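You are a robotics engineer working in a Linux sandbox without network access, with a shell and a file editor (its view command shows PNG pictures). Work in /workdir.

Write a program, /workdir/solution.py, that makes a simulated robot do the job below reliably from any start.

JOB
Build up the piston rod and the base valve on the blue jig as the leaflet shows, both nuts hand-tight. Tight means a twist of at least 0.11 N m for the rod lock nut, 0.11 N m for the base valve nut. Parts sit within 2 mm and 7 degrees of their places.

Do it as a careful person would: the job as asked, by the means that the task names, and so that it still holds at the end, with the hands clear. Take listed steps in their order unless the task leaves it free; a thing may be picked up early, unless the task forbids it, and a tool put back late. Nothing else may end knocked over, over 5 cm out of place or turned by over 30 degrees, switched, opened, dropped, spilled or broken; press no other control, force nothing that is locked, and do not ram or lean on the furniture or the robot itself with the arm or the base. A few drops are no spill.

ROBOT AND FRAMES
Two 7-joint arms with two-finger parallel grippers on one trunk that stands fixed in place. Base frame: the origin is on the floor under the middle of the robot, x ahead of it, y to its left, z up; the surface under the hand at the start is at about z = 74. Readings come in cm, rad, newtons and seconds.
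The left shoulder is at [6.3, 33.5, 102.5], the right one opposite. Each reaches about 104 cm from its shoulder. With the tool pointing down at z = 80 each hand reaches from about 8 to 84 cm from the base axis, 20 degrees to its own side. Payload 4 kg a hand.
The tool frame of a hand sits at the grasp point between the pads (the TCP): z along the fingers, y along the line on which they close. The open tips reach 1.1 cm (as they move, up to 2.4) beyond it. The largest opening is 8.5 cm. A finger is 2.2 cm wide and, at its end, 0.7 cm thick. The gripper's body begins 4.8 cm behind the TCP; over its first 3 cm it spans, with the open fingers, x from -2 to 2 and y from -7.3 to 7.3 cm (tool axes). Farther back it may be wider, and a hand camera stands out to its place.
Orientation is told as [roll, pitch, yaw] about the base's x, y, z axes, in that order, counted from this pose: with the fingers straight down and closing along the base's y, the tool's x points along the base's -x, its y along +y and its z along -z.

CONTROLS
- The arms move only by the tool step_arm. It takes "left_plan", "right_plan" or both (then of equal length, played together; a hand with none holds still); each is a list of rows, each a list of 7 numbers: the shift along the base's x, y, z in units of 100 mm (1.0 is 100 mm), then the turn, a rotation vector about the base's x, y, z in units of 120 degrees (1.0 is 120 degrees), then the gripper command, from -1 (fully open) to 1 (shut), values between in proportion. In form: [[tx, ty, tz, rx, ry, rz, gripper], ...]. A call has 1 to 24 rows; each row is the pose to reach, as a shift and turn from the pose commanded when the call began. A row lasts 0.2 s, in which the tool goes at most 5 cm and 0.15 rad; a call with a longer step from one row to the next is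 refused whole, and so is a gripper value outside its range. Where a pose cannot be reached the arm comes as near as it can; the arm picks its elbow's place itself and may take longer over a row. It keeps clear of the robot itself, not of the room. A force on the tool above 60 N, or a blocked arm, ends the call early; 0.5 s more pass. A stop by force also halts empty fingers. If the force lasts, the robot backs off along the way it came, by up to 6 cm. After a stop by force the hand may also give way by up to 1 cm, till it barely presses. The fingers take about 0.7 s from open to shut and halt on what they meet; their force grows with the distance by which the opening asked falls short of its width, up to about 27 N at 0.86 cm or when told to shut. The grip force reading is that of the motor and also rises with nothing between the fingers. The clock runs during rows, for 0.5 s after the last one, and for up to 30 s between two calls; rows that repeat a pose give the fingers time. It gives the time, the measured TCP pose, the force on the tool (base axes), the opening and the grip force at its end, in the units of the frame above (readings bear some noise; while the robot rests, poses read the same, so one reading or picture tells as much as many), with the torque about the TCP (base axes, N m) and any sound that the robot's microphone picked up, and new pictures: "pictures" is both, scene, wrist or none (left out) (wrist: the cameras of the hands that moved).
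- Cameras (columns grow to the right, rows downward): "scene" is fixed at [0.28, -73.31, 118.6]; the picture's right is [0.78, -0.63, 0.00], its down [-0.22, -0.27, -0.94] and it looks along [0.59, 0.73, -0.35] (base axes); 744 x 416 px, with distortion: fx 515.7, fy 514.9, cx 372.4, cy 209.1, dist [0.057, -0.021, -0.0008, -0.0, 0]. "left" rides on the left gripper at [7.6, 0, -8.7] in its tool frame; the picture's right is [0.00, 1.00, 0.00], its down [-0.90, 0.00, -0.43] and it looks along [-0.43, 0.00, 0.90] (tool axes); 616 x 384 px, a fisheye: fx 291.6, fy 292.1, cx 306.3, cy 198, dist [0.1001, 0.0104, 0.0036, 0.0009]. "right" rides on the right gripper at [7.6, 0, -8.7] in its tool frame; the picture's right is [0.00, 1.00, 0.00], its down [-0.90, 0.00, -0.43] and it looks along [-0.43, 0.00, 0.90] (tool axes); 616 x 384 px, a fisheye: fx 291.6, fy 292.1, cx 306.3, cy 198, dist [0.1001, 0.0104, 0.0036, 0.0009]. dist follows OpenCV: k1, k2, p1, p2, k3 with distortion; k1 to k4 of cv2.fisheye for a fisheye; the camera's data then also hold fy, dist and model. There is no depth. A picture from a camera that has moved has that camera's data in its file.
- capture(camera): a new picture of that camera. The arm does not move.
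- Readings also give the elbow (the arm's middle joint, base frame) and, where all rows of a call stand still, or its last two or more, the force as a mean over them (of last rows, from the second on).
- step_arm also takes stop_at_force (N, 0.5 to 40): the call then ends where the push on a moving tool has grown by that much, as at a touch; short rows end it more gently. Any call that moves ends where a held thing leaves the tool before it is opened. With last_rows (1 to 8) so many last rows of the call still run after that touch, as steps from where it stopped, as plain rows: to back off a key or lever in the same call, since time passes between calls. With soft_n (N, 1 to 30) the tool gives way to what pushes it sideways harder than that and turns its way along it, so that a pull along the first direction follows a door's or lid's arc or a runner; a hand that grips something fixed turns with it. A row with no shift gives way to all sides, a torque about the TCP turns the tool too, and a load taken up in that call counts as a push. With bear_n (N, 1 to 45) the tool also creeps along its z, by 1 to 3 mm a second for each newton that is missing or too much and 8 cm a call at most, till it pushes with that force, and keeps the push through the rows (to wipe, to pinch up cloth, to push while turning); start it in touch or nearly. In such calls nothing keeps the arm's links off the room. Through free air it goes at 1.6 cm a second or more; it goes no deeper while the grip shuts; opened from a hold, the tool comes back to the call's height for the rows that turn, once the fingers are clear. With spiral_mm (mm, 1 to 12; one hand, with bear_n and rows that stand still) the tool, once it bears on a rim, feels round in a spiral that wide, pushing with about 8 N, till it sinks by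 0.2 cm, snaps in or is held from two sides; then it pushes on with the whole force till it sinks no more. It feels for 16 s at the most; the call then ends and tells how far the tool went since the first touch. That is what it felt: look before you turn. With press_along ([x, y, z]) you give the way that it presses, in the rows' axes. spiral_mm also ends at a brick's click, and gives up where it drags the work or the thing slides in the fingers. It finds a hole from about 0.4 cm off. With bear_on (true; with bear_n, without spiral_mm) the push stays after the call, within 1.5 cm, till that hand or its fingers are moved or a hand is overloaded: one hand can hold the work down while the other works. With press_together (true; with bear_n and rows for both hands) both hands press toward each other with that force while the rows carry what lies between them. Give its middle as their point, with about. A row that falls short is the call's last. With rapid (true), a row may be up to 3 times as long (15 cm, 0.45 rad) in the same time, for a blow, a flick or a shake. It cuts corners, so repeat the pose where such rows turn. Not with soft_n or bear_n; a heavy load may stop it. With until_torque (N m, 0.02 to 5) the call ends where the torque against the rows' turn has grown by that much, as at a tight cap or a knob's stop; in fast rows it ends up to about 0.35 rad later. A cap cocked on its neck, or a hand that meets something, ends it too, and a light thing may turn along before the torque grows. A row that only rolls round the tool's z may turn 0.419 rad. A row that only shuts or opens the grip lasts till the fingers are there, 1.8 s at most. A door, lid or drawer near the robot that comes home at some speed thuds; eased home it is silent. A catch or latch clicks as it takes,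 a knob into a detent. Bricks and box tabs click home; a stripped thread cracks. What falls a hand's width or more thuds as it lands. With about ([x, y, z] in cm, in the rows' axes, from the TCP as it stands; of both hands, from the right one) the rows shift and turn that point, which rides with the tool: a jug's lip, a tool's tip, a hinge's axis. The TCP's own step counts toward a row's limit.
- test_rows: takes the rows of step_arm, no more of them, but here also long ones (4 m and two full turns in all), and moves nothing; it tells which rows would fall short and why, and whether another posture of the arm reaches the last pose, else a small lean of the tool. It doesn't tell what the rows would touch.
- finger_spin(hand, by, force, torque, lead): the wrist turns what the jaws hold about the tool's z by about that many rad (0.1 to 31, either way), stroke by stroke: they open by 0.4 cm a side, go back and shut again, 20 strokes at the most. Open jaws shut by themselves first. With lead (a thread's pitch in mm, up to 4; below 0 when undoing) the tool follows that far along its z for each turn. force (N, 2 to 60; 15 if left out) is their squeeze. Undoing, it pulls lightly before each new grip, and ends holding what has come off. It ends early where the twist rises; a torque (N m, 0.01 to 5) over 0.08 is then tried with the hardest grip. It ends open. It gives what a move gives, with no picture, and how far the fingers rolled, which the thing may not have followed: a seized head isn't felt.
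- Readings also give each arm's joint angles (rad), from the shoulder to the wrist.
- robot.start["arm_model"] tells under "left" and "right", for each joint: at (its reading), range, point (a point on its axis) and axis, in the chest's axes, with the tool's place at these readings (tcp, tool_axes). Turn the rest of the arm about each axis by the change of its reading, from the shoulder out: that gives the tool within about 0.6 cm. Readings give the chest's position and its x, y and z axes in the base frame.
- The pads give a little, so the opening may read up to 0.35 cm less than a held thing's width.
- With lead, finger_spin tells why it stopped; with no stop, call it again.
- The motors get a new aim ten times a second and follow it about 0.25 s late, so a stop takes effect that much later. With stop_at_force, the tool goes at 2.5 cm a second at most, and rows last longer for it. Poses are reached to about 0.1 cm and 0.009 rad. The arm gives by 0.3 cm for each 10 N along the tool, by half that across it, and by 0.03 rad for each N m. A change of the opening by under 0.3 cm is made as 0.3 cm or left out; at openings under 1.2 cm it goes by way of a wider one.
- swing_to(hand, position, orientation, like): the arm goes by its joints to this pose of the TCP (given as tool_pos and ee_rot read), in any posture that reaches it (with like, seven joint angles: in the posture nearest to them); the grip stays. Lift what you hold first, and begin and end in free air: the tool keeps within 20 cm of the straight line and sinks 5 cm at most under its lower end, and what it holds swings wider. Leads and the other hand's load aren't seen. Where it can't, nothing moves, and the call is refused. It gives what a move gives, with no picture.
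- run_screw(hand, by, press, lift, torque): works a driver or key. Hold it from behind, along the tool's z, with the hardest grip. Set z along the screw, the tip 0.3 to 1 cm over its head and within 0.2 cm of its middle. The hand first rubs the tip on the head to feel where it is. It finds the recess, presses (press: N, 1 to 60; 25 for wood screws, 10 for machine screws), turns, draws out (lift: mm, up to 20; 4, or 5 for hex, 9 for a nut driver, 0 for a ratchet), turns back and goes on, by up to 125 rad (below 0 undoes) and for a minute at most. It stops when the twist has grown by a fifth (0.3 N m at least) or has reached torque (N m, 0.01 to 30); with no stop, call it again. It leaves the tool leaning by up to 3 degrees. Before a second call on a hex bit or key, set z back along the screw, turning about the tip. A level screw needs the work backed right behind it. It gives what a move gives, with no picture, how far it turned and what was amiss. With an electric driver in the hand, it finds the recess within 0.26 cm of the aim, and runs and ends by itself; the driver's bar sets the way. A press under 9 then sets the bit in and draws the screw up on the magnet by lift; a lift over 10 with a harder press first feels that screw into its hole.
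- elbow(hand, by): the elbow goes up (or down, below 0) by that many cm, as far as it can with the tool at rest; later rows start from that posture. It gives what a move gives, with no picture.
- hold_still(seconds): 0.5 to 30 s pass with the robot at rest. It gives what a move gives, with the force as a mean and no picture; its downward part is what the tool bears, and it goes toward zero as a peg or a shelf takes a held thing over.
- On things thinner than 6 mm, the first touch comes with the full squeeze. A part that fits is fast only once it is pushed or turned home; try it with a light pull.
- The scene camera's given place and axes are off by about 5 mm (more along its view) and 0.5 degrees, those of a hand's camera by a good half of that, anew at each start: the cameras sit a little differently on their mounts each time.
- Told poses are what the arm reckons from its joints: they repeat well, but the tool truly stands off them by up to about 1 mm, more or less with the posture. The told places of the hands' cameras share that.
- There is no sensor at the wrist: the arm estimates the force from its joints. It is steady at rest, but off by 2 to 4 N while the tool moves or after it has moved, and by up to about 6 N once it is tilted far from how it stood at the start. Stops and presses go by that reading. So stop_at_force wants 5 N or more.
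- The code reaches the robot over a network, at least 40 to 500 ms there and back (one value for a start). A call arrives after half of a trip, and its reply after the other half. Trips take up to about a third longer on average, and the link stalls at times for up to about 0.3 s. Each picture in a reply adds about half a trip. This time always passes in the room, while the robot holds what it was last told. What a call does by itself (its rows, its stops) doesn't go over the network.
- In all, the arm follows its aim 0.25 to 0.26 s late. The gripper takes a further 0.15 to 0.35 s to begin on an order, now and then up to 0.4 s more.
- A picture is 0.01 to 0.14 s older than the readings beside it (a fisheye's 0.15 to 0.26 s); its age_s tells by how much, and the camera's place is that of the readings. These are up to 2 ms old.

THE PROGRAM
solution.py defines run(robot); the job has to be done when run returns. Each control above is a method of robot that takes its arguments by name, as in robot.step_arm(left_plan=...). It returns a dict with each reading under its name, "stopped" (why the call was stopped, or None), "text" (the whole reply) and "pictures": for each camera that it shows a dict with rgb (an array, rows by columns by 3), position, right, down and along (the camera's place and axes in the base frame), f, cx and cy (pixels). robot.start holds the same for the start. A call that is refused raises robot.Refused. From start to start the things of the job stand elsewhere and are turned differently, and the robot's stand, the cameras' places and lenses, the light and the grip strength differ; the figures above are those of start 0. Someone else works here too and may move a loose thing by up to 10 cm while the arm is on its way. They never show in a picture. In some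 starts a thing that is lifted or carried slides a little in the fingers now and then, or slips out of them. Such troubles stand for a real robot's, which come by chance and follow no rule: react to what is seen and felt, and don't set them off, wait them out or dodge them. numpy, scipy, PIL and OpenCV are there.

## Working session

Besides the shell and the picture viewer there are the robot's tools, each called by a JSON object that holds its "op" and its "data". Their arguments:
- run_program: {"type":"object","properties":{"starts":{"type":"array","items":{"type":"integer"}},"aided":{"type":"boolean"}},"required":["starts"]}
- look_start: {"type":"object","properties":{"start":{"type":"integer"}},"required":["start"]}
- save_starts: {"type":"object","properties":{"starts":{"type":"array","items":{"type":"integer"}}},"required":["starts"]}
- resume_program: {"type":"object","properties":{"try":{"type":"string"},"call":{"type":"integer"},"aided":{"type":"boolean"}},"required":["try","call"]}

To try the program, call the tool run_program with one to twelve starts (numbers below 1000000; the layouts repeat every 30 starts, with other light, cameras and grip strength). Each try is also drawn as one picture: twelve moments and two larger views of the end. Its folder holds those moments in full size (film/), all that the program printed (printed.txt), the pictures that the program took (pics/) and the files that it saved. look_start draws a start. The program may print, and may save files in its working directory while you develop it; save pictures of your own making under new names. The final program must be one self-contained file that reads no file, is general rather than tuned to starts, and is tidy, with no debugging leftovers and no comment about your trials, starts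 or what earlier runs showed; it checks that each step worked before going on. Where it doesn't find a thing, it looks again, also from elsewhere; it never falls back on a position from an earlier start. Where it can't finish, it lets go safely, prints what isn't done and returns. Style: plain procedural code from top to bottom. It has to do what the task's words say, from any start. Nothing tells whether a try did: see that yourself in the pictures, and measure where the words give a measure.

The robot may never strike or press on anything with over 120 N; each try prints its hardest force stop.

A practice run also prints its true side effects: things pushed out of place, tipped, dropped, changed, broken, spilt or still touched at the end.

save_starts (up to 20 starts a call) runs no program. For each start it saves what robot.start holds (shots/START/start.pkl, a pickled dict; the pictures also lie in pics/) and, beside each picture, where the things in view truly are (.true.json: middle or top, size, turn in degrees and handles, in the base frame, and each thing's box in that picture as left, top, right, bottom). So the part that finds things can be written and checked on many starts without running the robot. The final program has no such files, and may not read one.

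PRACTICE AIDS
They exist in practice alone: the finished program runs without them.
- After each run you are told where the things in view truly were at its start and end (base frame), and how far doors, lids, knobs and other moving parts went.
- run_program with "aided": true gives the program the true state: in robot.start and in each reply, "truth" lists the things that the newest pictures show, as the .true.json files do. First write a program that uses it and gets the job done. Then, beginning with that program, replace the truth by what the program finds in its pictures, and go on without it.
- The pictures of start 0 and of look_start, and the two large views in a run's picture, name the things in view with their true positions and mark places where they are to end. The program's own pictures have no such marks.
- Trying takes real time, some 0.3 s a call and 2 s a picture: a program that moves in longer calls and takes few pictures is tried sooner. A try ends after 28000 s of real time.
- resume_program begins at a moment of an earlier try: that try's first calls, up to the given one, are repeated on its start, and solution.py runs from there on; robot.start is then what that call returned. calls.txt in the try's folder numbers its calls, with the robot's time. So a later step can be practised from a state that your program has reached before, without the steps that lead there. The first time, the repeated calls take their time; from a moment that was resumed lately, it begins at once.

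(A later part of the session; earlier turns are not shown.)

```bash
cd /workdir/dev; cat p1_core.py; diff bak9/p3_plan.py p3_plan.py; diff bak9/p4_job.py p4_job.py; diff bak9/p1_core.py p1_core.py; diff bak9/p2_see.py p2_see.py
```

```text
"""Builds up the piston rod and the base valve on the blue jig.

Lengths are in cm, angles in degrees. A pose is (x, y, z, azimuth, tilt): the fingers lean
by the tilt from straight down toward the azimuth, with the hand camera on the upper side.
"""
from collections import namedtuple
from itertools import product
from types import SimpleNamespace

import cv2
import numpy as np
from scipy import ndimage, optimize
from scipy.spatial.transform import Rotation

TABLE = 74.0
HOVER = TABLE + 5.5
TRAVEL = 106.0
CELL = 0.15
WIDE = 8.5
CLEAR, TIGHT = 0.1, -0.7  # the least gap to the generously drawn obstacles: as a rule, and as a last resort
SIDE = {"left": 1, "right": -1}
CAMERA_PLACE = np.array([7.6, 0.0, -8.7])
CAMERA_AXES = np.array([[0, 1, 0], [-0.9026, 0, -0.4305], [-0.4305, 0, 0.9026]])
TOOL_AT_ZERO = np.diag([-1.0, 1.0, -1.0])
GREY = (0.35, 0.1, 0.0)

WORK_AREA = (54, 0), (20, 52)  # the middle and half the size of that part of the bench where things may be laid down
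JIG_SIZE, BOARD_SIZE = (20.0, 9.0), (17.0, 11.0)
JIG_TOP, SCREW_TOP, CLAMP_TOP, SHOULDER = TABLE + 1.2, TABLE + 1.42, TABLE + 4.2, TABLE + 15.6
BOARD_TOP, PEG_SEAT, PEG_TOP = TABLE + 0.8, TABLE + 1.9, TABLE + 3.1
LEAFLET_HEIGHT, LEAFLET_LEAN = 27.0, 0.56
PITCH, NUT_FLATS = 0.125, 1.7

# How far and which way a part that catches on a post is shifted for the next attempt.
NUDGES = [(0, 0), *product([0.09], (0, 180, 90, 270)), *product([0.16], (45, 225, 135, 315, 0, 180, 90, 270))]

# The camera's places for looking at the jig: how far short of it, how high, how far round it, and the hand's tilt.
JIG_VIEWS = (2, 119, 0, 25), (6, 111, -70, 28), (2, 111, 0, 12), (6, 111, 70, 28), (6, 111, 0, 45)

# What the parts go onto: how far along the jig it stands, its top, and the radii of the edges on that top.
POSTS = {"rod": (4.5, TABLE + 20.5, (0.2, 0.5)),
         "nest": (-5.5, TABLE + 4.15, (1.4, 1.75)),
         "bolt": (-5.5, TABLE + 7.65, (0.2, 0.45))}

# The pads take a part where it has this width, this far (lift) above its foot. From afar it is a spot:
# radius, tones of its rim, blueness of its core. From close by its top has the tones of face at the radius ring.
Part = namedtuple("Part", "size height width lift spot ring face")
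PARTS = {
    "foam buffer": Part(3.4, 2.6, 3.4, 0.2, (2.08, 0.50, -0.38, 0.02, -0.40), 1.0, (0.51, -0.41, 0.20)),
    "striker cap": Part(4.4, 1.0, 4.4, 0.06, (2.55, 1.28, 0.10, -0.76, 0.05), 1.4, (1.36, 0.10, -0.84)),
    "rod seal": Part(3.6, 0.9, 3.6, 0.2, (1.88, 0.34, 0.12, -0.70, 0.05), 1.5, (0.35, 0.12, -0.93)),
    "guide bush": Part(4.2, 2.0, 2.8, 0.8, (2.22, 0.34, 0.13, 0.07, -0.02), 1.1, (0.34, 0.13, 0.0)),
    "rebound bumper": Part(2.5, 1.0, 2.5, 0.15, (1.66, 0.87, -0.32, -0.21, -0.13), 0.95, (1.02, -0.54, -0.25)),
    "top-out spring": Part(2.2, 2.6, 2.2, 0.3, (1.47, -0.02, 0.59, -0.65, 0.59), 0.92, (-0.01, 0.68, -0.45)),
    "spring collar": Part(2.8, 0.8, 2.8, 0.15, (1.61, 0.37, 0.07, 0.44, 0.04), 1.0, (0.36, 0.07, 0.43)),
    "stop plate": Part(2.3, 0.5, 2.3, -0.4, (1.25, 0.36, 0.12, -0.05, 0.10), 0.8, (0.35, 0.12, -0.18)),
    "small disc": Part(1.9, 0.2, 1.9, -0.4, (1.05, 0.49, -0.28, -0.20, -0.05), 0.7, (0.56, -0.55, -0.45)),
    "large disc": Part(2.7, 0.2, 2.7, -0.4, (1.5, 0.0, 0.56, -0.25, 0.25), 0.9, (-0.07, 0.64, -0.43)),
    "banded piston": Part(3.2, 1.5, 3.2, 0.15, (1.88, 0.81, -0.26, -0.59, -0.30), 1.35, (0.88, -0.38, -0.61)),
    "spacer sleeve": Part(1.8, 1.0, 1.8, 0.15, (0.98, 0.24, 0.09, -0.88, 0.08), 0.65, (0.33, 0.12, -0.92)),
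    "rod lock nut": Part(1.9, 1.2, 1.7, 0.2, (1.01, 0.29, 0.04, -0.21, 0.27), 0.52, (0.15, 0.46, -0.37)),
    "valve bolt": Part(1.9, 4.1, 0.8, 1.0, (1.05, 0.35, -0.15, -0.18, -0.14), 0.68, (0.40, -0.20, -0.25)),
    "valve body": Part(3.6, 1.1, 3.6, 0.15, (1.89, 0.37, 0.08, -0.21, 0.09), 1.5, (0.36, 0.08, -0.20)),
    "cone spring": Part(2.05, 1.2, 1.75, 0.4, (1.36, 0.56, 0.55, -0.48, 0.31), 0.8, (0.80, 0.80, -0.56)),
    "base valve nut": Part(1.9, 0.85, 1.7, 0.15, (0.98, 0.32, 0.08, -0.07, 0.08), 0.62, (0.34, 0.09, -0.08)),
}

# Parts that have a right way up: how high their widest section is, and their widths just above it and at the top.
ONE_WAY = {"foam buffer": (1.1, 3.1, 2.6), "striker cap": (0.5, 3.9, 3.9), "rod seal": (0.9, 3.6, 3.6),
           "guide bush": (0.6, 2.8, 2.8), "rod lock nut": (0.8, 1.45, 1.45), "valve bolt": (0.7, 0.8, 0.8),
           "cone spring": (0.1, 2.2, 1.6)}

# How far from upright the tapered parts lean when they lie on their side.
ON_SIDE = {"guide bush": 116, "cone spring": 104, "valve bolt": 99}

# Rings that show on a part's top alone: their radius, a plain radius beside them, and which tone differs by how much.
MARKS = {"striker cap": (1.9, 1.6, 2, -0.18), "rod seal": (1.1, 1.45, 2, 0.4), "rod lock nut": (0.45, 0.75, 1, 0.6)}

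# The leaflet's steps: the part, what it goes onto, and how high over the bench its foot comes to lie.
STEPS = [("foam buffer", "rod", 4.2), ("striker cap", "rod", 6.8), ("rod seal", "rod", 7.8),
         ("guide bush", "rod", 8.7), ("rebound bumper", "rod", 10.7), ("top-out spring", "rod", 11.7),
         ("spring collar", "rod", 14.25), ("stop plate", "rod", 15.65), ("small disc", "rod", 16.2),
         ("large disc", "rod", 16.4), ("banded piston", "rod", 16.65), ("large disc", "rod", 18.2),
         ("small disc", "rod", 18.45), ("spacer sleeve", "rod", 18.7), ("rod lock nut", "rod", 19.7),
         ("valve bolt", "nest", 3.55), ("valve body", "bolt", 4.35), ("large disc", "bolt", 5.5),
         ("cone spring", "bolt", 5.7), ("base valve nut", "bolt", 6.9)]

now = SimpleNamespace()


# ---------------------------------------------------------------- moving

def heading(angle):
    return np.array([np.cos(np.radians(angle)), np.sin(np.radians(angle))])


def wrap(angle, period=360):
    return (angle + period / 2) % period - period / 2


def tool_axes(azimuth, tilt):
    turn = Rotation.from_euler("ZY", [azimuth, -tilt], degrees=True)
    return turn.as_matrix() @ np.diag([1.0, -1.0, -1.0])


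def measured_axes(hand):
    return Rotation.from_euler("xyz", now.reply[hand + "_ee_rot"]).as_matrix() @ TOOL_AT_ZERO


def pose_of(hand):
    axes = measured_axes(hand)
    azimuth = np.degrees(np.arctan2(axes[0, 1], -axes[1, 1]))
    tilt = np.degrees(np.arctan2(axes[2, 0], -axes[2, 2]))
    return np.array([*now.reply[hand + "_tool_pos"], azimuth, tilt])


def opening(hand):
    return now.reply[hand + "_gripper_width"]


def shifted(pose, dx=0.0, dy=0.0, dz=0.0):
    return np.array(pose, float) + [dx, dy, dz, 0, 0]


def at_height(pose, z):
    return shifted(pose, dz=z - pose[2])


def pose_with(point, place, azimuth, tilt):
    """The pose that puts this point of the tool's frame at this place."""
    return np.array([*(place - tool_axes(azimuth, tilt) @ point), azimuth, tilt])


def line_through(poses, step, turn):
    """Poses at most a step and a turn apart, along straight lines from the first pose through the others."""
    path, pose = [], poses[0]
    for target in poses[1:]:
        way = np.array(target, float) - pose
        way[3] = wrap(way[3])
        count = int(max(1, np.ceil(np.linalg.norm(way[:3]) / step), np.ceil(np.hypot(*way[3:]) / turn)))
        path += [pose + way * (k + 1) / count for k in range(count)]
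        pose = path[-1]
    return path


def note(hand, reply, wanted=None):
    """Keeps a reply, and the pose from which the hand's next rows count: its readings scatter round that pose."""
    now.reply = reply
    place, axes = np.array(reply[hand + "_tool_pos"]), measured_axes(hand)
    if wanted is not None and np.abs(wanted[:3] - place).max() < 0.12:
        turn = Rotation.from_matrix(tool_axes(*wanted[3:]) @ axes.T).as_rotvec()
        place, axes = place + 0.7 * (wanted[:3] - place), Rotation.from_rotvec(0.7 * turn).as_matrix() @ axes
    now.aim[hand] = place, axes


def rows_for(hand, poses):
    place, axes = now.aim[hand]
    rows = []
    for pose in poses:
        turn = Rotation.from_matrix(tool_axes(*pose[3:]) @ axes.T).as_rotvec() / np.radians(120)
        rows.append([float(v) for v in (*(pose[:3] - place) / 10, *turn, now.grip[hand])])
    return rows


def set_width(hand, width):
    now.grip[hand] = float(np.clip(1 - width / 4.27, -1, 1))


def jaws(hand, width):
    set_width(hand, width)
    now.reply = now.robot.step_arm(**{hand + "_plan": [[0, 0, 0, 0, 0, 0, now.grip[hand]]] * 3})


def follow(hand, path, **options):
    """Goes through the poses, one a row; tells whether the last one was reached without a stop."""
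    for first in range(0, len(path), 24):
        part = path[first:first + 24]
        try:
            reply = now.robot.step_arm(**{hand + "_plan": rows_for(hand, part)}, **options)
        except now.robot.Refused:
            return False
        note(hand, reply, at_height(part[-1], reply[hand + "_tool_pos"][2]) if reply["stopped"] else part[-1])
        miss = pose_of(hand) - part[-1]
        if reply["stopped"] or np.abs(miss[:3]).max() > 0.5 or np.abs(wrap(miss[3:])).max() > 2.5:
            return False
    return True


def move(hand, *targets, step=4.5, width=None, hold=0):
    """Goes through the poses in straight lines; tells whether the last one was reached."""
    if width is not None:
        set_width(hand, width)
    path = line_through([pose_of(hand), *targets], step, 7.5)
    return follow(hand, path + path[-1:] * hold)


def lower(hand, pose, step, force):
    """Goes straight down to the pose; tells whether it got there without a touch."""
    over = at_height(pose, pose_of(hand)[2])
    path = line_through([pose_of(hand), over], 3, 5)[:-1] + line_through([over, pose], step, 5)
    return follow(hand, path, stop_at_force=force)


def arm_posture(hand, pose):
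    """Joint angles with the elbow straight up, the wrist's distance from the shoulder, and the elbow."""
    side, axes, upper, fore = SIDE[hand], tool_axes(*pose[3:]), 42.1, 31.4
    shoulder = np.array([6.0, 33.0 * side, 102.5])
    wrist = np.array(pose[:3]) - 31.0 * axes[:, 2] - shoulder
    span, plane = np.linalg.norm(wrist), np.arctan2(wrist[1], wrist[0])
    bend = np.arccos(np.clip((span ** 2 - upper ** 2 - fore ** 2) / (2 * upper * fore), -1, 1))
    lean = np.arccos(wrist[2] / span) - np.arctan2(fore * np.sin(bend), upper + fore * np.cos(bend))
    rest = Rotation.from_euler("ZY", [plane, lean + bend]).as_matrix().T @ axes @ np.diag([-1.0, -1.0, 1.0])
    twist, spin = np.arctan2(rest[1, 2], rest[0, 2]), np.arctan2(rest[2, 1], -rest[2, 0])
    pitch = np.arccos(np.clip(rest[2, 2], -1, 1))
    if abs(twist) > np.pi / 2:
        twist, pitch, spin = wrap(twist + np.pi, 2 * np.pi), -pitch, wrap(spin + np.pi, 2 * np.pi)
    elbow = shoulder + upper * np.array([np.sin(lean) * np.cos(plane), np.sin(lean) * np.sin(plane), np.cos(lean)])
    return np.array([-side * plane, lean, 0, bend, side * twist, pitch, side * spin]), span, elbow


def swing(hand, pose):
    """Goes by the joints to a pose in free air, ending with the elbow up."""
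    orientation = Rotation.from_matrix(tool_axes(*pose[3:]) @ TOOL_AT_ZERO).as_euler("xyz")
    try:
        reply = now.robot.swing_to(hand=hand, position=[float(v) for v in pose[:3]], orientation=orientation.tolist(),
                                   like=arm_posture(hand, pose)[0].tolist())
    except now.robot.Refused:
        return False
    note(hand, reply, pose)
    return np.abs(pose_of(hand)[:3] - pose[:3]).max() < 1


def pivot(hand, angle, point):
    """Turns the hand about the plumb line through this point of the tool, counterclockwise as seen from above."""
    count, about = int(abs(angle) / 8) + 1, (measured_axes(hand) @ point).tolist()
    rows = [[0, 0, 0, 0, 0, float(angle / 120 * (k + 1) / count), now.grip[hand]] for k in range(count)]
    note(hand, now.robot.step_arm(**{hand + "_plan": rows}, about=about))


def entry_over(hand, pose):
    """A pose at travel height over this one, drawn toward the shoulder as far as the reach needs."""
    entry = at_height(pose, max(TRAVEL, pose[2]))
    inward = np.array([6, 33 * SIDE[hand]]) + 31 * tool_axes(*pose[3:])[:2, 2] - pose[:2]
    for _ in range(25):
        if arm_posture(hand, entry)[1] < 71:
            break
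        entry = shifted(entry, *inward / np.linalg.norm(inward))
    return entry


def rise(hand):
    pose = pose_of(hand)
    if pose[2] < TRAVEL - 1:
        move(hand, at_height(pose, min(pose[2] + 4, TRAVEL)), entry_over(hand, pose))


def other_hand(hand):
    return "left" if hand == "right" else "right"


def rest_pose(hand):
    return np.array([30, 52 * SIDE[hand], 110, 0, 10.0])


def park(hand):
    if np.linalg.norm(pose_of(hand)[:3] - rest_pose(hand)[:3]) > 3:
        rise(hand)
        if not swing(hand, rest_pose(hand)):
            move(hand, rest_pose(hand))


def travel(hand, pose):
    """Clears the other hand away and goes to a pose at travel height."""
    park(other_hand(hand))
    rise(hand)
    if swing(hand, pose) or swing(hand, pose):
        return True
    park(hand)
    return swing(hand, pose) or move(hand, pose)


# ---------------------------------------------------------------- cameras

def mounted(view, mounts):
    """The view with its camera placed by the tool's pose and by the correction of that hand's mount."""
    mount = mounts[view["hand"]]
    axes = CAMERA_AXES @ Rotation.from_rotvec(mount[3:]).as_matrix().T @ view["tool"].T
    return dict(view, axes=axes, place=view["tcp"] + view["tool"] @ (CAMERA_PLACE + mount[:3]))


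def tones(rgb):
    """Redness, blueness and lightness of each pixel as logarithms, counted from the green bench's."""
    logs = np.log(cv2.GaussianBlur(rgb.astype(np.float32), (0, 0), 0.6) + 12)
    tone = np.dstack([logs[..., 0] - logs[..., 1], logs[..., 2] - logs[..., 1], logs[..., 1]])
    bench = (tone[..., 0] < -0.2) & (np.abs(tone[..., 1]) < 0.3) & (tone[..., 2] > 4)
    return tone - (np.median(tone[bench], axis=0) if bench.sum() > 500 else np.float32([-0.4, -0.1, 4.9]))


def look(hand):
    now.reply = now.robot.step_arm(**{hand + "_plan": [[0, 0, 0, 0, 0, 0, now.grip[hand]]]}, pictures="wrist")
    view = dict(now.reply["pictures"][hand], hand=hand, tool=measured_axes(hand), opening=opening(hand),
                tcp=np.array(now.reply[hand + "_tool_pos"]))
    view["tone"] = tones(view["rgb"])
    return mounted(view, now.mounts)


def project(view, points):
    local = (np.asarray(points, float) - view["place"]) @ view["axes"].T
    off = np.hypot(local[..., 0], local[..., 1]) + 1e-9
    angle = np.arctan2(off, local[..., 2])
    scale = angle * np.polyval([*view["dist"][3::-1], 1], angle ** 2) / off
    return local[..., :2] * scale[..., None] * [view["f"], view["fy"]] + [view["cx"], view["cy"]]


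def camera_over(x, y, z, azimuth, tilt):
    """The pose that puts the hand's camera at this place."""
    return pose_with(CAMERA_PLACE, np.array([x, y, z]), azimuth, tilt)

181,182c181,183
<     """By how much the jaws may be wider than the thing as they go down; the cone spring is wedged between them."""
<     return (0,) if thing.name == "cone spring" and thing.lean == 0 else (0.9, 0.5)
---
>     """By how much the jaws may be wider than the thing as they go down; the cone spring is wedged between them,
>     at another height with each attempt."""
>     return [0.12 * (len(thing.barred) % 2)] if thing.name == "cone spring" and thing.lean == 0 else [0.9, 0.5]
293a295,301
> def toward_room(hand, thing):
>     """The direction that leads a thing best away from what stands round it."""
>     blocks, ways = blocks_for(hand, thing), heading(np.arange(0, 360, 15)).T
>     room = sum(gaps([[*thing.xy + far * way, TABLE, 0] for way in ways], blocks).min(axis=1) for far in (1, 2.1, 3.5))
>     return ways[np.argmax(room - 0.3 * np.linalg.norm(thing.xy + 3.5 * ways - WORK_AREA[0], axis=1))]
> 
> 
298,299c306
<     top, pulls = outline[outline[:, 2] > outline[:, 2].max() - 0.2].mean(axis=0), 3.5 * heading(np.arange(0, 360, 15)).T
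<     best, choice = np.inf, None
---
>     best, choice, top = np.inf, None, outline[outline[:, 2] > outline[:, 2].max() - 0.2].mean(axis=0)
301,304c308
<         blocks = blocks_for(hand, thing)
<         room = sum(gaps([[*thing.xy + share * pull, TABLE, 0] for pull in pulls], blocks).min(axis=1)
<                    for share in (0.3, 0.6, 1))
<         pull = pulls[np.argmax(room - 0.3 * np.linalg.norm(thing.xy + pulls - WORK_AREA[0], axis=1))]
---
>         blocks, pull = blocks_for(hand, thing), 3.5 * toward_room(hand, thing)
185c185
< def wedge(hand, grip):
---
> def wedge(hand, grip, width):
187,188c187
<     free = opening(hand)
<     for height in np.arange(0.35, -0.18, -0.05):
---
>     for height in np.arange(0.35, -0.38, -0.05):
190c189
<         if now.reply[hand + "_finger_force"] >= 1.2 or opening(hand) > free + 0.07:
---
>         if now.reply[hand + "_finger_force"] >= 1 or opening(hand) > width + 0.085:
200c199,201
<             wedge(hand, grip)
---
>             wedge(hand, grip, width + plan.spare)
>             away = 0.4 * toward_room(hand, thing)  # so that no edge beside it brushes it out of this light hold
>             move(hand, shifted(pose_of(hand), *away, 0.15), shifted(grip, *away, 1.7), step=0.2)
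466a468,470
>             continue
>         if len(plan.thing.barred) == 3 and plan.thing.foot != PEG_SEAT:
>             drag_clear(plan.thing)
64c64
<     "cone spring": Part(2.05, 1.2, 1.9, 0.17, (1.36, 0.56, 0.55, -0.48, 0.31), 0.8, (0.80, 0.80, -0.56)),
---
>     "cone spring": Part(2.05, 1.2, 1.75, 0.4, (1.36, 0.56, 0.55, -0.48, 0.31), 0.8, (0.80, 0.80, -0.56)),
```

```bash
cd /workdir/dev; cat p3_plan.py; cat x21.py
```

```text
# ---------------------------------------------------------------- choosing poses

def finger_reach(width):
    return np.sqrt(5.749 ** 2 - (width / 2 - 0.57) ** 2) - 3.3


def grip_point(width, tilt):
    """Where a part's axis passes between the pads, level with their lowest corners, in the tool's frame."""
    ahead = 1.1 * max(1 - tilt / 38, 0) * heading(tilt)
    return np.array([ahead[0] - 1.1, 0.0, finger_reach(width) + ahead[1]])


def pose_for(xy, z, azimuth, tilt, width):
    """The pose that puts the grip point at this place."""
    return pose_with(grip_point(width, tilt), np.array([*xy, z]), azimuth, tilt)


def hand_spheres(width):
    """Spheres (x, y, z, radius in the tool's frame) that cover the fingers, gripper, camera and wrist."""
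    tip, half = finger_reach(width), width / 2
    chains = [((0, 0, -9.5, 4.2), (0, 0, -31, 5.2), 8), ((-3.6, 0, -8.8, 2.2), (-3.6, 0, -10.2, 2.2), 2),
              ((4, 0, -12, 1.3), (8.3, 0, -10, 2.1), 4), ((6.8, -3.2, -15.3, 2.2), (6.8, 3.2, -15.3, 2.2), 4)]
    for side in (-1, 1):
        knuckle, joint = (0, side * (half + 1.1), tip - 4, 1.4), (0, side * 5.6, -6.3, 1.8)
        chains += [((x, side * (half + 0.35), tip - 0.3, 0.45), knuckle, 7) for x in (-0.8, 0, 0.8)]
        chains += [(knuckle, joint, 6), (joint, (0, 0, -7, 2.5), 4)]
    return np.vstack([np.linspace(*chain) for chain in chains])


def block(xy, top, radius=0.0, half=(0.0, 0.0), angle=0.0):
    """A thing that stands on the bench, as an upright box with rounded corners."""
    return [*xy, *half, *heading(angle), radius, top]


def gaps(spheres, blocks):
    """The gap between each sphere (x, y, z, radius) and each block."""
    spheres, blocks = np.array(spheres)[:, None], np.array(blocks)
    dx, dy = spheres[..., 0] - blocks[:, 0], spheres[..., 1] - blocks[:, 1]
    along = np.abs(dx * blocks[:, 4] + dy * blocks[:, 5]) - blocks[:, 2]
    across = np.abs(dy * blocks[:, 4] - dx * blocks[:, 5]) - blocks[:, 3]
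    aside = np.maximum(np.hypot(np.maximum(along, 0), np.maximum(across, 0)) - blocks[:, 6], 0)
    return np.hypot(aside, np.maximum(spheres[..., 2] - blocks[:, 7], 0)) - spheres[..., 3]


def clearance(hand, poses, width, blocks, load=0.0):
    """The least gap between the blocks and the hand, the forearm or a load of this radius, at any of these poses."""
    local, spheres = np.vstack([hand_spheres(width), [-0.5, 0, finger_reach(width) - 0.5, load]]), []
    for pose in poses:
        axes = tool_axes(*pose[3:])
        spheres.append(np.c_[pose[:3] + local[:, :3] @ axes.T, local[:, 3]])
        spheres.append(np.linspace([*(pose[:3] - 31 * axes[:, 2]), 5.5], [*arm_posture(hand, pose)[2], 5.5], 7))
    return gaps(np.vstack(spheres), blocks).min()


def strain(hand, pose):
    """How awkward a pose is for the arm; infinite where it is out of reach."""
    joints, span, _ = arm_posture(hand, pose)
    if not 28 < span < 72.6 or abs(joints[5]) > 1.92 or abs(joints[6]) > 2.8 or abs(joints[0]) > 2:
        return np.inf
    return 0.3 * joints[6] ** 2 + 0.3 * joints[5] ** 2 + 0.02 * (max(span - 62, 0) ** 2 + max(38 - span, 0) ** 2)


def reaches(hand, pose):
    return np.isfinite(strain(hand, pose))


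def blocks_for(hand, but=None):
    """All that this hand has to keep clear of, but for the post or thing that it is going to and what that lies on."""
    (foot, low, high), goal = now.leaflet, getattr(but, "xy", np.zeros(2))
    levels = np.linspace(0.3, np.sqrt(LEAFLET_HEIGHT), 12) ** 2
    middle, half = (low + high) / 2, (high - low) / 2
    blocks = [block((foot + LEAFLET_LEAN * under + 10, middle), TABLE + top, 0, (10.3, half + 0.3))
              for under, top in zip(levels, levels[1:])]
    blocks += [block(plate[0], top, 0, np.divide(size, 2), plate[1]) for plate, size, top in
               ((now.jig, JIG_SIZE, JIG_TOP), (now.board, BOARD_SIZE, BOARD_TOP)) if ground(goal) != top]
    blocks += [block(peg, PEG_TOP, 0.55) for peg in pegs() if np.linalg.norm(peg - goal) > 0.7]
    blocks += [block(screw[:2], SCREW_TOP + 0.2, 0.5) for screw in screws_of(now.jig)]
    blocks.append(block(post_place("rod"), CLAMP_TOP, 0, (2.4, 2.4), now.jig[1]))
    blocks.append(block(rest_pose(other_hand(hand))[:2], 150, 9))
    stacked = [("rod", POSTS["rod"][1], 0.6), ("nest", POSTS["nest"][1], 1.6)]
    stacked += [(post, TABLE + seat + PARTS[name].height, PARTS[name].size / 2)
                for name, post, seat in now.done + now.todo[:1]]
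    blocks += [block(post_place(post), top, radius) for post, top, radius in stacked
               if but not in list(POSTS) or POSTS[post][0] != POSTS[but][0]]
    for thing in now.things:
        size, height = PARTS[thing.name][:2]
        if thing.lean != 0:
            size, height = size + height, max(size, height)
        if thing is not but:
            blocks.append(block(thing.xy, thing.foot + height, size / 2))
    return blocks


def way_cost(hand, way, widths, blocks, least=CLEAR):
    """What speaks against a way whose stretches are gone with these openings; infinite where it is barred."""
    cost = max(strain(hand, pose) for pose in way[1:])
    if not np.isfinite(cost + strain(hand, way[0])):
        return np.inf
    gap = min(clearance(hand, np.linspace(start, end, 4 + int(np.hypot(*(end - start)[:2]) / 2.5)), width, blocks)
              for start, end, width in zip(way, way[1:], widths))
    return cost + 2 * max(2.2 - gap, 0) ** 2 if gap > least else np.inf


def above(xy, pose):
    """The pose that has the camera straight over this place, as high and turned as in the given pose."""
    return camera_over(*xy, pose[2] + (tool_axes(*pose[3:]) @ CAMERA_PLACE)[2], *pose[3:])


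def lift_for(thing):
    """How far above a thing's foot the pads' corners can take it."""
    return max(PARTS[thing.name].lift, float(ground(thing.xy)) - thing.foot)


def way_to_bench(hand, thing, point, azimuth, tilt, plumb_view=False):
    """Entry, viewing pose, hover and grip that bring this point of the tool to a thing that stands upright."""
    grip = pose_with(point, np.array([*thing.xy, thing.foot + lift_for(thing)]), azimuth, tilt)
    hover = pose_with(point, np.array([*thing.xy, HOVER]), azimuth, tilt)
    viewing = above(thing.xy, hover) if plumb_view else hover
    return [entry_over(hand, viewing), viewing, hover, grip]


def way_between(hand, start, goal, width, load):
    """A free way for a load that keeps low over the bench, with one corner at which it changes height; or None."""
    (low, high), blocks = sorted((start, goal), key=lambda pose: pose[2]), blocks_for(hand)
    corners = [low[:2]] + [high[:2] + away * heading(angle) for away in (6, 11, 17, 24) for angle in range(0, 360, 30)]
    corners.sort(key=lambda xy: 0.4 * np.linalg.norm(xy - low[:2]) + np.linalg.norm(xy - high[:2]))
    needed = np.clip(clearance(hand, [start, goal], width, blocks, load) - 0.1, 0.1, 1.2)
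    for xy in corners:
        way = [np.r_[xy, start[2], high[3:]], np.r_[xy, goal[2], high[3:]], goal]
        poses = line_through([start, *way], 2, 5)
        if all(reaches(hand, pose) for pose in poses) and clearance(hand, poses, width, blocks, load) > needed:
            return way
    return None


def release_height(step):
    """How low the pads' corners go before the part is let go."""
    part, top, seat = PARTS[step[0]], POSTS[step[1]][1], TABLE + step[2]
    return seat + part.lift if step[1] == "nest" else max(seat + max(part.lift, 0) + 0.25, top - 12)


def way_to_post(hand, step, xy, azimuth, tilt):
    """Entry, a pose short of the post, a pose over it, and the pose where the part is let go."""
    part = PARTS[step[0]]
    over = pose_for(xy, POSTS[step[1]][1] + max(part.lift, 0) + 0.8, azimuth, tilt, part.width)
    short = shifted(over, *-6 * heading(azimuth), 0.5)
    return [entry_over(hand, short), short, over, pose_for(xy, release_height(step), azimuth, tilt, part.width)]


def stroke_for(tilt):
    """How far a nut is turned with one grip; a leaning hand soon swings out of reach."""
    return 60 if tilt else 120


def post_cost(hand, step, azimuth, tilt, blocks):
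    xy, width = post_place(step[1]), PARTS[step[0]].width
    turns = range(0, stroke_for(tilt) + 1, 15) if step[0].endswith("nut") else ()
    stroke = [pose_for(xy, release_height(step), azimuth - turn, tilt, width) for turn in turns]
    way = way_to_post(hand, step, xy, azimuth, tilt) + stroke[1:]
    return way_cost(hand, way, [width + 1.2] * len(way), blocks)


def hands_for(step, tilt):
    """The hands that can do a step with this tilt."""
    return [hand for hand in SIDE if any(np.isfinite(post_cost(hand, step, azimuth, tilt, blocks_for(hand, step[1])))
                                         for azimuth in range(-90, 91, 10))]


def tilts_for(step):
    """Nuts are turned with the hand as upright as the reach allows; a long way down the rod needs a leaning hand."""
    name, post, seat = step
    if name == "cone spring":
        return 0, 4, 7
    if not name.endswith("nut"):
        return (38, 33, 44, 50) if post == "rod" and TABLE + seat < SHOULDER else (38, 30, 46, 22)
    return [next((tilt for tilt in (0, 6, 9) if hands_for(step, tilt)), 12)]


def spares_for(thing):
    """By how much the jaws may be wider than the thing as they go down; the cone spring is wedged between them,
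    at another height with each attempt."""
    return [0.12 * (len(thing.barred) % 2)] if thing.name == "cone spring" and thing.lean == 0 else [0.9, 0.5]


def is_barred(thing, hand, azimuth, tilt):
    """Whether a grip like this one has failed before."""
    return any(hand == other and abs(wrap(azimuth - pose[3])) < 25 and abs(tilt - pose[4]) < 10
               for other, pose in thing.barred)


def choose(things, tilts, step=None, least=CLEAR):
    """The best thing, hand, tilt and azimuths with which to take one of the things and to do the step, or None."""
    best, plan, azimuths, width = np.inf, None, np.arange(0, 360, 10), PARTS[things[0].name].width
    for tilt, hand in product(tilts, SIDE):
        blocks, asides = blocks_for(hand, step and step[1]), (0, -0.55, 0.55) if step is None and tilt == 0 else (0,)
        put_azimuths = wrap(now.jig[1] + 90 + azimuths)
        puts = np.array([post_cost(hand, step, azimuth, tilt, blocks) if step else 0 for azimuth in put_azimuths])
        for thing, azimuth, spare, aside in product(things, azimuths, spares_for(things[0]), asides):
            hexagon = step is not None and thing.corner is not None
            if hexagon and step[1] != "nest" and azimuth % 60:
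                continue
            fitting = np.where((azimuths - azimuth) % 60 == 0, puts, np.inf) if hexagon and step[1] == "nest" else puts
            cost = fitting.min() + 0.15 * abs(tilt - tilts[0]) + 0.3 * (hand != now.hand)
            cost += 4 * (spare < 0.9) + 8 * abs(aside)
            azimuth, point = wrap(azimuth + (thing.corner or 0)), grip_point(width, tilt) + [aside, 0, 0]
            if cost < best and not is_barred(thing, hand, azimuth, tilt):
                way = way_to_bench(hand, thing, point, azimuth, tilt, step is not None)
                cost += way_cost(hand, way, (width + 3, width + spare, width + spare), blocks_for(hand, thing), least)
                if cost < best:
                    best, plan = cost, SimpleNamespace(
                        thing=thing, hand=hand, way=way, take=azimuth, put=put_azimuths[fitting.argmin()],
                        tilt=tilt, width=width, spare=spare, point=point, lift=lift_for(thing),
                        rest=max(lift_for(thing), 0.06), lie=(0, 0))
    return plan


def choose_views(xy):
    """The hand and the poses from which this place is best seen from above and from all sides."""
    best, choice = np.inf, (None, [])
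    for z, back, hand, azimuth in product((92, 100, 112), (0, 0.45), SIDE, range(-120, 121, 30)):
        blocks, shifts = blocks_for(hand), (z - TABLE) * np.array([heading(azimuth), heading(azimuth + 90)])
        if 0.8 * z + 8 * back >= best:
            continue
        poses = [camera_over(*xy + np.dot((ahead - back, aside), shifts), z, azimuth, min(tilt + 50 * back, 56))
                 for ahead, aside, tilt in ((0, 0, 15), (-0.75, 0, 52), (0, 0.7, 12), (0, -0.7, 12), (0.5, 0, -12))]
        entry = entry_over(hand, poses[0])
        costs = np.array([way_cost(hand, [entry, poses[0], pose], (WIDE, WIDE), blocks) for pose in poses])
        cost = np.minimum(costs, 8).sum() + 0.8 * z + 8 * back
        if cost < best and np.isfinite(costs[0]):
            best, choice = cost, (hand, [pose for pose, cost in zip(poses, costs) if np.isfinite(cost)])
    return choice


def turns_for(thing):
    """Ways to turn a fallen thing, the cheapest first: cost, azimuth, width, how far up from the widest section it is
    taken, the tilts for taking it and for laying it down, its lean as it is let go, and how it then comes to lie."""
    part, (base, _, top) = PARTS[thing.name], sections(thing.name)
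    period = 360 if thing.name in ONE_WAY else 180
    slack = 0.9 * np.degrees(np.arctan2(part.size / 2, bulk_height(thing.name))) - 8
    width, level = (top, 2.25) if thing.name == "valve bolt" else (part.size, 0)
    grips = [(thing.toward, thing.lean), (thing.toward + 180, -thing.lean)]
    if thing.lean % 180 == 0:
        grips = [(azimuth, lean) for azimuth in range(0, 360, 30) for lean in {thing.lean, -thing.lean}]
    turns, delay = set(), 6 * thing.moves
    for (azimuth, lean), first, most in product(grips, range(-52, 69, 8), (40, 52, 60, 68)):
        goals = [(0, 0, slack), (0, np.copysign(period, lean), slack), (24 + delay, lean, 1)]
        if abs(lean) > 125:
            goals.append((12 + delay, np.copysign(ON_SIDE.get(thing.name, 93), lean), 10))
        for cost, goal, allowed in goals:
            last = np.clip(first + lean - goal, 8 - most, 8 + most)
            left = lean - last + first
            if abs(left - goal) < allowed:
                cost += 4 * (abs(left - goal) / allowed) ** 2
                turns.add((cost, azimuth, width, level, first, last, left, (0, goal % period)))
        if abs(abs(lean) - 90) < 30:
            halfway = (part.height - base) / 2
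            turns.add((26 + delay, azimuth + 90, part.height, halfway, first, first, abs(lean), (-90, lean)))
    return sorted(turns)


def headroom(point, width, tilt):
    """How high a point between the pads has to be for the pads' corners and the hand to stay above the ground."""
    body, (cos, sin) = hand_spheres(width)[:18], heading(tilt)
    corner = (finger_reach(width) - point[2]) * cos + point[0] * sin + 1.1 * abs(sin)
    return max(corner, (body[:, 3] + 0.5 + (body[:, 2] - point[2]) * cos - (body[:, 0] - point[0]) * sin).max())


def choose_turn(thing, best=np.inf, least=CLEAR):
    """The best way to take a thing however it lies, and to lay it down upright or else nearer to that; or None."""
    (size, height), plan, blocks = PARTS[thing.name][:2], None, {hand: blocks_for(hand, thing) for hand in SIDE}
    middle = resting(rims(thing.name, thing.toward, thing.lean), thing.xy)
    axis = circle(0, 1, thing.toward, thing.lean)[0]
    for (effort, azimuth, width, level, first, last, lean, lie), hand in product(turns_for(thing), SIDE):
        place = middle + level * axis
        if effort >= best or is_barred(thing, hand, azimuth, first):
            continue
        if not reaches(hand, pose_for(place[:2], place[2], azimuth, first, width)):
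            continue
        depth = level * heading(lean)[0] - rims(thing.name, 0, lean)[..., 2].min()
        for back, aside, spare in product((1, 0.5, 0.2), (0, -0.45, 0.45, -0.85, 0.85), (1.1, 0.6)):
            point = np.array([aside, 0, finger_reach(width) - back])
            rest = max(headroom(point, width, last), depth) + 0.1
            cost = effort + (2 + 4 * height / size) * (rest - depth) + abs(aside) + 0.2 / back + 3 * (spare < 1)
            if cost < best and headroom(point, width, first) < place[2] - ground(place) - 0.1:
                grip = pose_with(point, place, wrap(azimuth), first)
                way = [entry_over(hand, grip), shifted(grip, dz=5), grip]
                cost += way_cost(hand, way, [width + spare] * 2, blocks[hand], least)
                if cost < best:
                    best, plan = cost, SimpleNamespace(thing=thing, hand=hand, way=way, tilt=last, width=width,
                                                       spare=spare, point=point, lift=None, rest=rest, lie=lie)
    return plan


def toward_room(hand, thing):
    """The direction that leads a thing best away from what stands round it."""
    blocks, ways = blocks_for(hand, thing), heading(np.arange(0, 360, 15)).T
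    room = sum(gaps([[*thing.xy + far * way, TABLE, 0] for way in ways], blocks).min(axis=1) for far in (1, 2.1, 3.5))
    return ways[np.argmax(room - 0.3 * np.linalg.norm(thing.xy + 3.5 * ways - WORK_AREA[0], axis=1))]


def choose_drag(thing):
    """The hand and the way by which shut fingertips, set on top of a thing, draw it toward free room; or None."""
    outline = rims(thing.name, thing.toward, thing.lean).reshape(-1, 3)
    outline += resting(outline, thing.xy)
    best, choice, top = np.inf, None, outline[outline[:, 2] > outline[:, 2].max() - 0.2].mean(axis=0)
    for hand in SIDE:
        blocks, pull = blocks_for(hand, thing), 3.5 * toward_room(hand, thing)
        for azimuth, tilt in product(range(-180, 180, 15), (0, 38)):
            touch = pose_for(top[:2], top[2], azimuth, tilt, 0)
            way = [entry_over(hand, touch), shifted(touch, dz=4), touch, shifted(touch, *pull)]
            cost = 0.1 * tilt + way_cost(hand, way, (0, 0, 0), blocks, TIGHT)
            if cost < best and not is_barred(thing, hand, azimuth, tilt):
                best, choice = cost, (hand, way)
    return choice


def choose_place(plan, shunned):
    """Where to lay the held part so that the work can go on: the thing as it will lie and the way there, or None."""
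    hand, here, step = plan.hand, pose_of(plan.hand), now.todo[0]
    blocks, places = blocks_for(hand), level_grid(*WORK_AREA, 4, TABLE).reshape(-1, 3)
    room = gaps(np.c_[places, 0 * places[:, 0]], blocks + shunned).min(axis=1)
    spans = {side: np.linalg.norm(places[:, :2] - [6, 33 * SIDE[side]], axis=1) for side in SIDE}
    stretch = {side: np.maximum(np.abs(spans[side] - 52) - 10, 0) for side in SIDE}
    fitters = hands_for(step, tilts_for(step)[0]) or [hand]
    costs = 0.12 * np.linalg.norm(places[:, :2] - here[:2], axis=1) - 2 * np.minimum(room, 9) + 99 * (room < 2.5)
    costs += stretch[hand] + np.min([stretch[side] for side in fitters], axis=0)
    fallback, turns = None, np.arange(-160, 181, 20)
    for place in places[np.argsort(costs)[:40]]:
        downs = [pose_with(plan.point, place + [0, 0, plan.rest], wrap(here[3] + turn), plan.tilt) for turn in turns]
        ways = [[entry_over(hand, down), shifted(down, dz=5), down] for down in downs]
        efforts = np.abs(turns) / 30 + [way_cost(hand, way, [plan.width + 1.2] * 2, blocks) for way in ways]
        for index in np.argsort(efforts)[:min(np.isfinite(efforts).sum(), 6 if plan.lie[1] else 1)]:
            thing = new_thing(plan.thing.name, place[:2], TABLE, 0)
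            thing.toward, thing.lean = leaning(downs[index][3] + plan.lie[0], plan.lie[1])
            limit = 24 if thing.lean > 135 else 12
            if choose([thing], tilts_for(step), step) if thing.lean == 0 else choose_turn(thing, limit):
                return thing, ways[index]
            fallback = fallback or (thing, ways[index])
    return fallback

def _g(h): return now.reply[h+'_finger_force']
def _still(h,n):
    o=[]
    for _ in range(n):
        now.reply=now.robot.step_arm(**{h+'_plan':[[0,0,0,0,0,0,now.grip[h]]]}); o.append(_g(h))
    return round(float(np.mean(o)),1)
_OUT=[]; _SL=[1]; _W=[None]; _RE=[0]
_tr0=toward_room
def toward_room(hand,thing): return _tr0(hand,thing)*0
def wedge(hand,grip,width):
    log=''
    for height in np.arange(0.35,-0.38,-0.05):
        _lower(hand,shifted(grip,dz=height),0.2,12); low=pose_of(hand); full=opening(hand)>width+.085
        if _g(hand)>=1 or full:
            log+=f'[z {low[2]-grip[2]:.2f} w {opening(hand)} g {_g(hand)} {_still(hand,2)} F{now.reply[hand+"_ft_force"]} up'
            for dz in (.25,.7,1.4):
                _move(hand,shifted(grip,_SL[0]*.4*(dz>.3),0,height+dz),step=.2); g=_still(hand,2); log+=f' {g}'
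            log+='] '
            if g>=.8 or full or g<.25 and log.count('up')>1: break
            _move(hand,shifted(grip,dz=height+.8),step=.3)
    _W[0]=(low,log)
def run(robot):
    robot=_Robot(robot)
    now.robot, now.hand, now.aim = robot, None, {}
    for hand in SIDE: note(hand, robot.start)
    now.grip, now.mounts = {hand: -1.0 for hand in SIDE}, {hand: np.zeros(6) for hand in SIDE}
    step=STEPS[-2]
    now.todo, now.done, now.things, now.not_there, now.bare_pegs = [step]+STEPS[:-2]+STEPS[-1:], [], [], [], []
    now.jig, now.leaflet, now.board, now.first_map, now.sighted = None, None, None, None, {}
    try:
        get_bearings(); home=named(step[0])[0].xy.copy()
        for k in range(20):
            if not stand_up(step[0]): break
            thing=named(step[0])[0]; _SL[0]=k%2; _W[0]=None; thing.inspected=True
            other=('right','left')[k//10]; thing.barred=[(other,np.array([0,0,0,a,t])) for a in range(0,360,30) for t in (0,7,)]
            plan=choose([thing],(0,)) or choose([thing],(7,)); thing.barred=[]; h=plan.hand; now.hand=h
            ok=take(plan); g=_still(h,3)
            _OUT.append(f's{_SL[0]} {h[0]} t{plan.tilt} az{plan.take:.0f} pt {plan.point[0]:.2f} xy {thing.xy} {_W[0] and _W[0][1]} {g} {"OK" if ok else "--"}')
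            if ok:
                back=shifted(_W[0][0],*(home-thing.xy)*[1,0]); move(h,shifted(back,dz=2.5),step=1); lower(h,shifted(back,dz=.1),.3,9); jaws(h,2.9); move(h,plan.way[2],step=1.5)
                now.things.append(new_thing(step[0],np.array([home[0],thing.xy[1]]),TABLE,0))
    except Exception: print(_tb.format_exc()[-900:])
    open('cone.txt','w').write('\n'.join(_OUT)+'\n'); open('trace.txt','w').write('\n'.join(_TR)+'\n')
    print(''.join('+' if o.endswith('OK') else '-' for o in _OUT))
```

```bash
cd /workdir; ls; ls -d */058* 2>/dev/null; for f in $(ls -d */058*); do cat $f/cone.txt | cut -c1-260; done
```

```text
__pycache__
dev
pics
runs
shots
solution.py
start0
runs/058_start437
runs/058_start497
s0 l t0 az0 pt -0.55 xy [65.8   0.09] [z 0.19 w 1.75 g 1.1 1.4 F[-1.4, 0.6, 1.5] up 0.0 0.1 0.1] [z 0.21 w 1.75 g 1.3 1.4 F[-1.3, 1.3, 1.2] up 1.5 0.1 0.0]  0.1 --
s1 l t0 az0 pt -0.55 xy [65.68  0.06] [z 0.19 w 1.75 g 1.1 0.9 F[-2.1, 0.5, 1.4] up 0.0 0.0 0.1] [z 0.20 w 1.75 g 1.1 0.8 F[-1.2, 1.4, 1.6] up 0.4 0.8 0.8]  0.7 OK
s0 l t0 az0 pt -0.55 xy [65.8   0.06] [z 0.15 w 1.8 g 1.4 1.4 F[-0.5, -0.1, 1.6] up 0.9 0.5 0.8]  0.6 OK
s1 l t0 az0 pt -0.55 xy [65.8  -0.07] [z 0.12 w 1.8 g 1.2 1.4 F[0.2, 0.4, 2.1] up 1.1 0.7 0.9]  0.8 OK
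s0 l t0 az0 pt -0.55 xy [65.8  -0.17] [z 0.06 w 1.85 g 0.8 1.6 F[0.0, -1.1, 1.7] up 0.2 0.1 0.1]  0.1 --
s1 l t0 az0 pt -0.55 xy [65.82 -0.17] [z 0.02 w 1.85 g 1.0 1.6 F[0.5, 0.2, 2.0] up 0.9 0.2 1.0]  0.6 OK
s0 l t0 az0 pt -0.55 xy [65.8  -0.18] [z 0.12 w 1.75 g 1.0 1.1 F[0.8, -0.5, 1.5] up 1.4 1.4 1.3]  1.6 OK
s1 l t0 az0 pt -0.55 xy [65.8  -0.22] [z 0.06 w 1.75 g 1.0 0.8 F[0.0, 0.4, 0.5] up 1.1 1.2 1.0]  1.4 OK
s0 l t0 az0 pt -0.55 xy [65.8  -0.26] [z 0.04 w 1.8 g 1.2 1.6 F[-0.8, -0.5, 2.1] up 1.2 1.4 1.7]  1.4 OK
s1 l t0 az0 pt -0.55 xy [65.8  -0.42] [z 0.11 w 1.75 g 1.3 1.1 F[-0.4, -0.5, 1.7] up 1.2 1.4 0.9]  1.3 OK
s0 r t0 az0 pt -0.55 xy [65.8  -0.49] [z 0.07 w 1.75 g 1.4 0.8 F[0.1, -0.6, -0.4] up 0.5 0.6 0.6] [z 0.05 w 1.75 g 1.5 1.4 F[0.1, 0.3, 1.0] up 1.9 1.6 1.9]  1.6 OK
s1 r t0 az0 pt -0.55 xy [65.8  -0.56] [z 0.01 w 1.8 g 1.1 1.3 F[0.1, 0.5, -0.5] up 1.1 1.6 1.4]  1.2 OK
s0 r t0 az0 pt -0.55 xy [65.8  -0.77] [z 0.10 w 1.75 g 2.1 1.8 F[0.7, 0.8, 0.4] up 1.4 1.4 1.3]  1.2 OK
s1 r t0 az0 pt -0.55 xy [65.8  -0.81] [z 0.05 w 1.75 g 1.4 1.1 F[0.7, 0.7, 1.4] up 1.4 1.5 1.1]  1.4 OK
s0 r t0 az0 pt -0.55 xy [65.8  -0.84] [z -0.03 w 1.8 g 1.4 1.9 F[-1.4, 0.1, 1.1] up 2.1 2.2 2.0]  2.2 OK
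s1 r t0 az0 pt -0.55 xy [65.8 -0.9] [z 0.07 w 1.75 g 1.2 1.1 F[-0.2, -0.9, 0.6] up 0.9 1.0 0.8]  0.9 OK
s0 r t0 az0 pt -0.55 xy [65.8  -1.03] [z 0.02 w 1.8 g 1.4 0.6 F[1.3, -1.8, 0.1] up 1.2 1.1 1.2]  1.0 OK
s1 r t0 az0 pt -0.55 xy [65.8 -1.1] [z -0.05 w 1.85 g 2.6 22.0 F[-2.2, 0.5, -0.9] up 0.1 0.5 0.1]  0.1 --
s0 r t0 az0 pt 0.00 xy [65.91 -2.16] [z 0.05 w 1.75 g 1.1 0.9 F[-1.7, 0.0, 0.9] up 0.9 0.6 0.6] [z 0.01 w 1.8 g 1.9 1.6 F[1.4, 0.1, 1.0] up 1.5 1.4 1.6]  1.5 OK
s1 r t0 az0 pt -0.55 xy [65.8  -2.24] [z -0.04 w 1.85 g 1.5 1.0 F[0.1, 0.2, 0.3] up 1.7 0.8 1.6]  1.3 OK
s0 l t0 az0 pt -0.55 xy [65.8   0.23] [z 0.14 w 1.8 g 2.2 1.8 F[-0.8, -0.9, 2.4] up 0.9 0.7 0.9]  0.9 OK
s1 l t0 az0 pt -0.55 xy [65.8   0.29] [z 0.18 w 1.8 g 1.0 0.4 F[-0.8, -0.9, 1.4] up 0.1 0.1 0.1] [z 0.15 w 1.8 g 1.0 1.1 F[0.3, -0.1, 2.2] up 0.1 0.1 0.1]  0.1 --
s0 l t0 az0 pt -0.55 xy [65.7   0.34] [z 0.06 w 1.84 g 2.0 1.7 F[-0.4, 0.5, 4.1] up 0.9 0.1 0.1]  0.0 --
s1 l t0 az0 pt -0.55 xy [65.8   0.35] [z 0.15 w 1.8 g 1.2 0.7 F[0.1, -1.1, 1.9] up 0.1 0.0 0.1] [z 0.10 w 1.8 g 1.3 0.9 F[-0.7, -1.8, 2.8] up 0.1 0.1 0.0]  0.1 --
s0 l t0 az0 pt -0.55 xy [65.75  0.37] [z 0.05 w 1.8 g 1.6 1.1 F[1.0, -0.8, 3.1] up 0.1 0.0 0.1] [z 0.09 w 1.8 g 1.0 1.4 F[0.6, -0.3, 3.2] up 0.0 0.1 0.1]  0.1 --
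s1 l t0 az0 pt -0.55 xy [65.69  0.51] [z 0.03 w 1.8 g 1.4 1.5 F[0.7, -0.9, 3.9] up 1.4 1.8 1.2]  1.1 OK
s0 l t0 az0 pt -0.55 xy [65.8   0.52] [z 0.16 w 1.73 g 1.1 1.1 F[0.9, -0.1, 2.3] up 0.7 1.1 0.8]  0.8 OK
s1 l t0 az0 pt -0.55 xy [65.8   0.55] [z 0.05 w 1.8 g 1.8 1.5 F[0.8, -1.8, 3.4] up 1.9 1.6 1.6]  1.4 OK
s0 l t0 az0 pt -0.55 xy [65.8   0.54] [z -0.00 w 1.84 g 1.4 1.1 F[0.8, -0.4, 2.9] up 0.9 1.1 1.2]  1.2 OK
s1 l t0 az0 pt -0.55 xy [65.8   0.54] [z 0.09 w 1.8 g 1.3 1.0 F[-0.1, 0.7, 2.5] up 1.4 1.5 1.6]  1.4 OK
s0 r t0 az0 pt -0.55 xy [65.8  0.5] [z 0.02 w 1.8 g 1.0 1.8 F[0.2, 0.4, 3.5] up 1.7 1.3 1.5]  1.5 OK
s1 r t0 az0 pt -0.55 xy [65.8   0.42] [z -0.01 w 1.8 g 1.1 0.8 F[-1.1, 0.8, 2.3] up 0.5 0.6 0.5] [z 0.01 w 1.84 g 1.7 0.5 F[-1.1, 0.7, -1.1] up 8.8 0.0 0.1]  0.1 --
s0 r t0 az10 pt 0.00 xy [66.97  0.29] [z 0.16 w 1.77 g 1.1 1.3 F[0.3, 0.1, 2.9] up 1.1 0.6 1.1]  0.9 OK
s1 r t0 az0 pt -0.55 xy [65.8   0.28] [z 0.05 w 1.77 g 1.1 0.5 F[-0.9, 0.8, 1.5] up 1.0 0.7 1.1]  0.9 OK
s0 r t0 az0 pt -0.55 xy [65.8   0.31] [z -0.02 w 1.8 g 1.3 1.2 F[-1.1, 0.6, 2.2] up 0.8 1.1 0.9]  0.9 OK
s1 r t0 az0 pt -0.55 xy [65.8   0.16] [z 0.05 w 1.77 g 1.6 1.8 F[-1.8, 0.5, 2.9] up 1.9 1.7 1.9]  1.5 OK
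s0 r t0 az0 pt -0.55 xy [65.8   0.12] [z -0.02 w 1.8 g 1.1 1.1 F[-0.7, 1.3, 1.2] up 1.1 1.4 1.2]  0.9 OK
s1 r t0 az0 pt -0.55 xy [65.8   0.13] [z 0.11 w 1.77 g 1.1 1.1 F[-0.3, 1.4, 1.2] up 1.4 1.5 1.3]  1.4 OK
s0 r t0 az0 pt -0.55 xy [65.81  0.18] [z -0.03 w 1.8 g 2.1 1.5 F[-0.7, 0.7, 3.0] up 1.5 1.6 1.7]  1.9 OK
s1 r t0 az0 pt -0.55 xy [65.8   0.12] [z 0.05 w 1.77 g 1.1 0.8 F[-1.0, 0.0, 0.6] up 1.4 1.2 1.2]  1.4 OK
```

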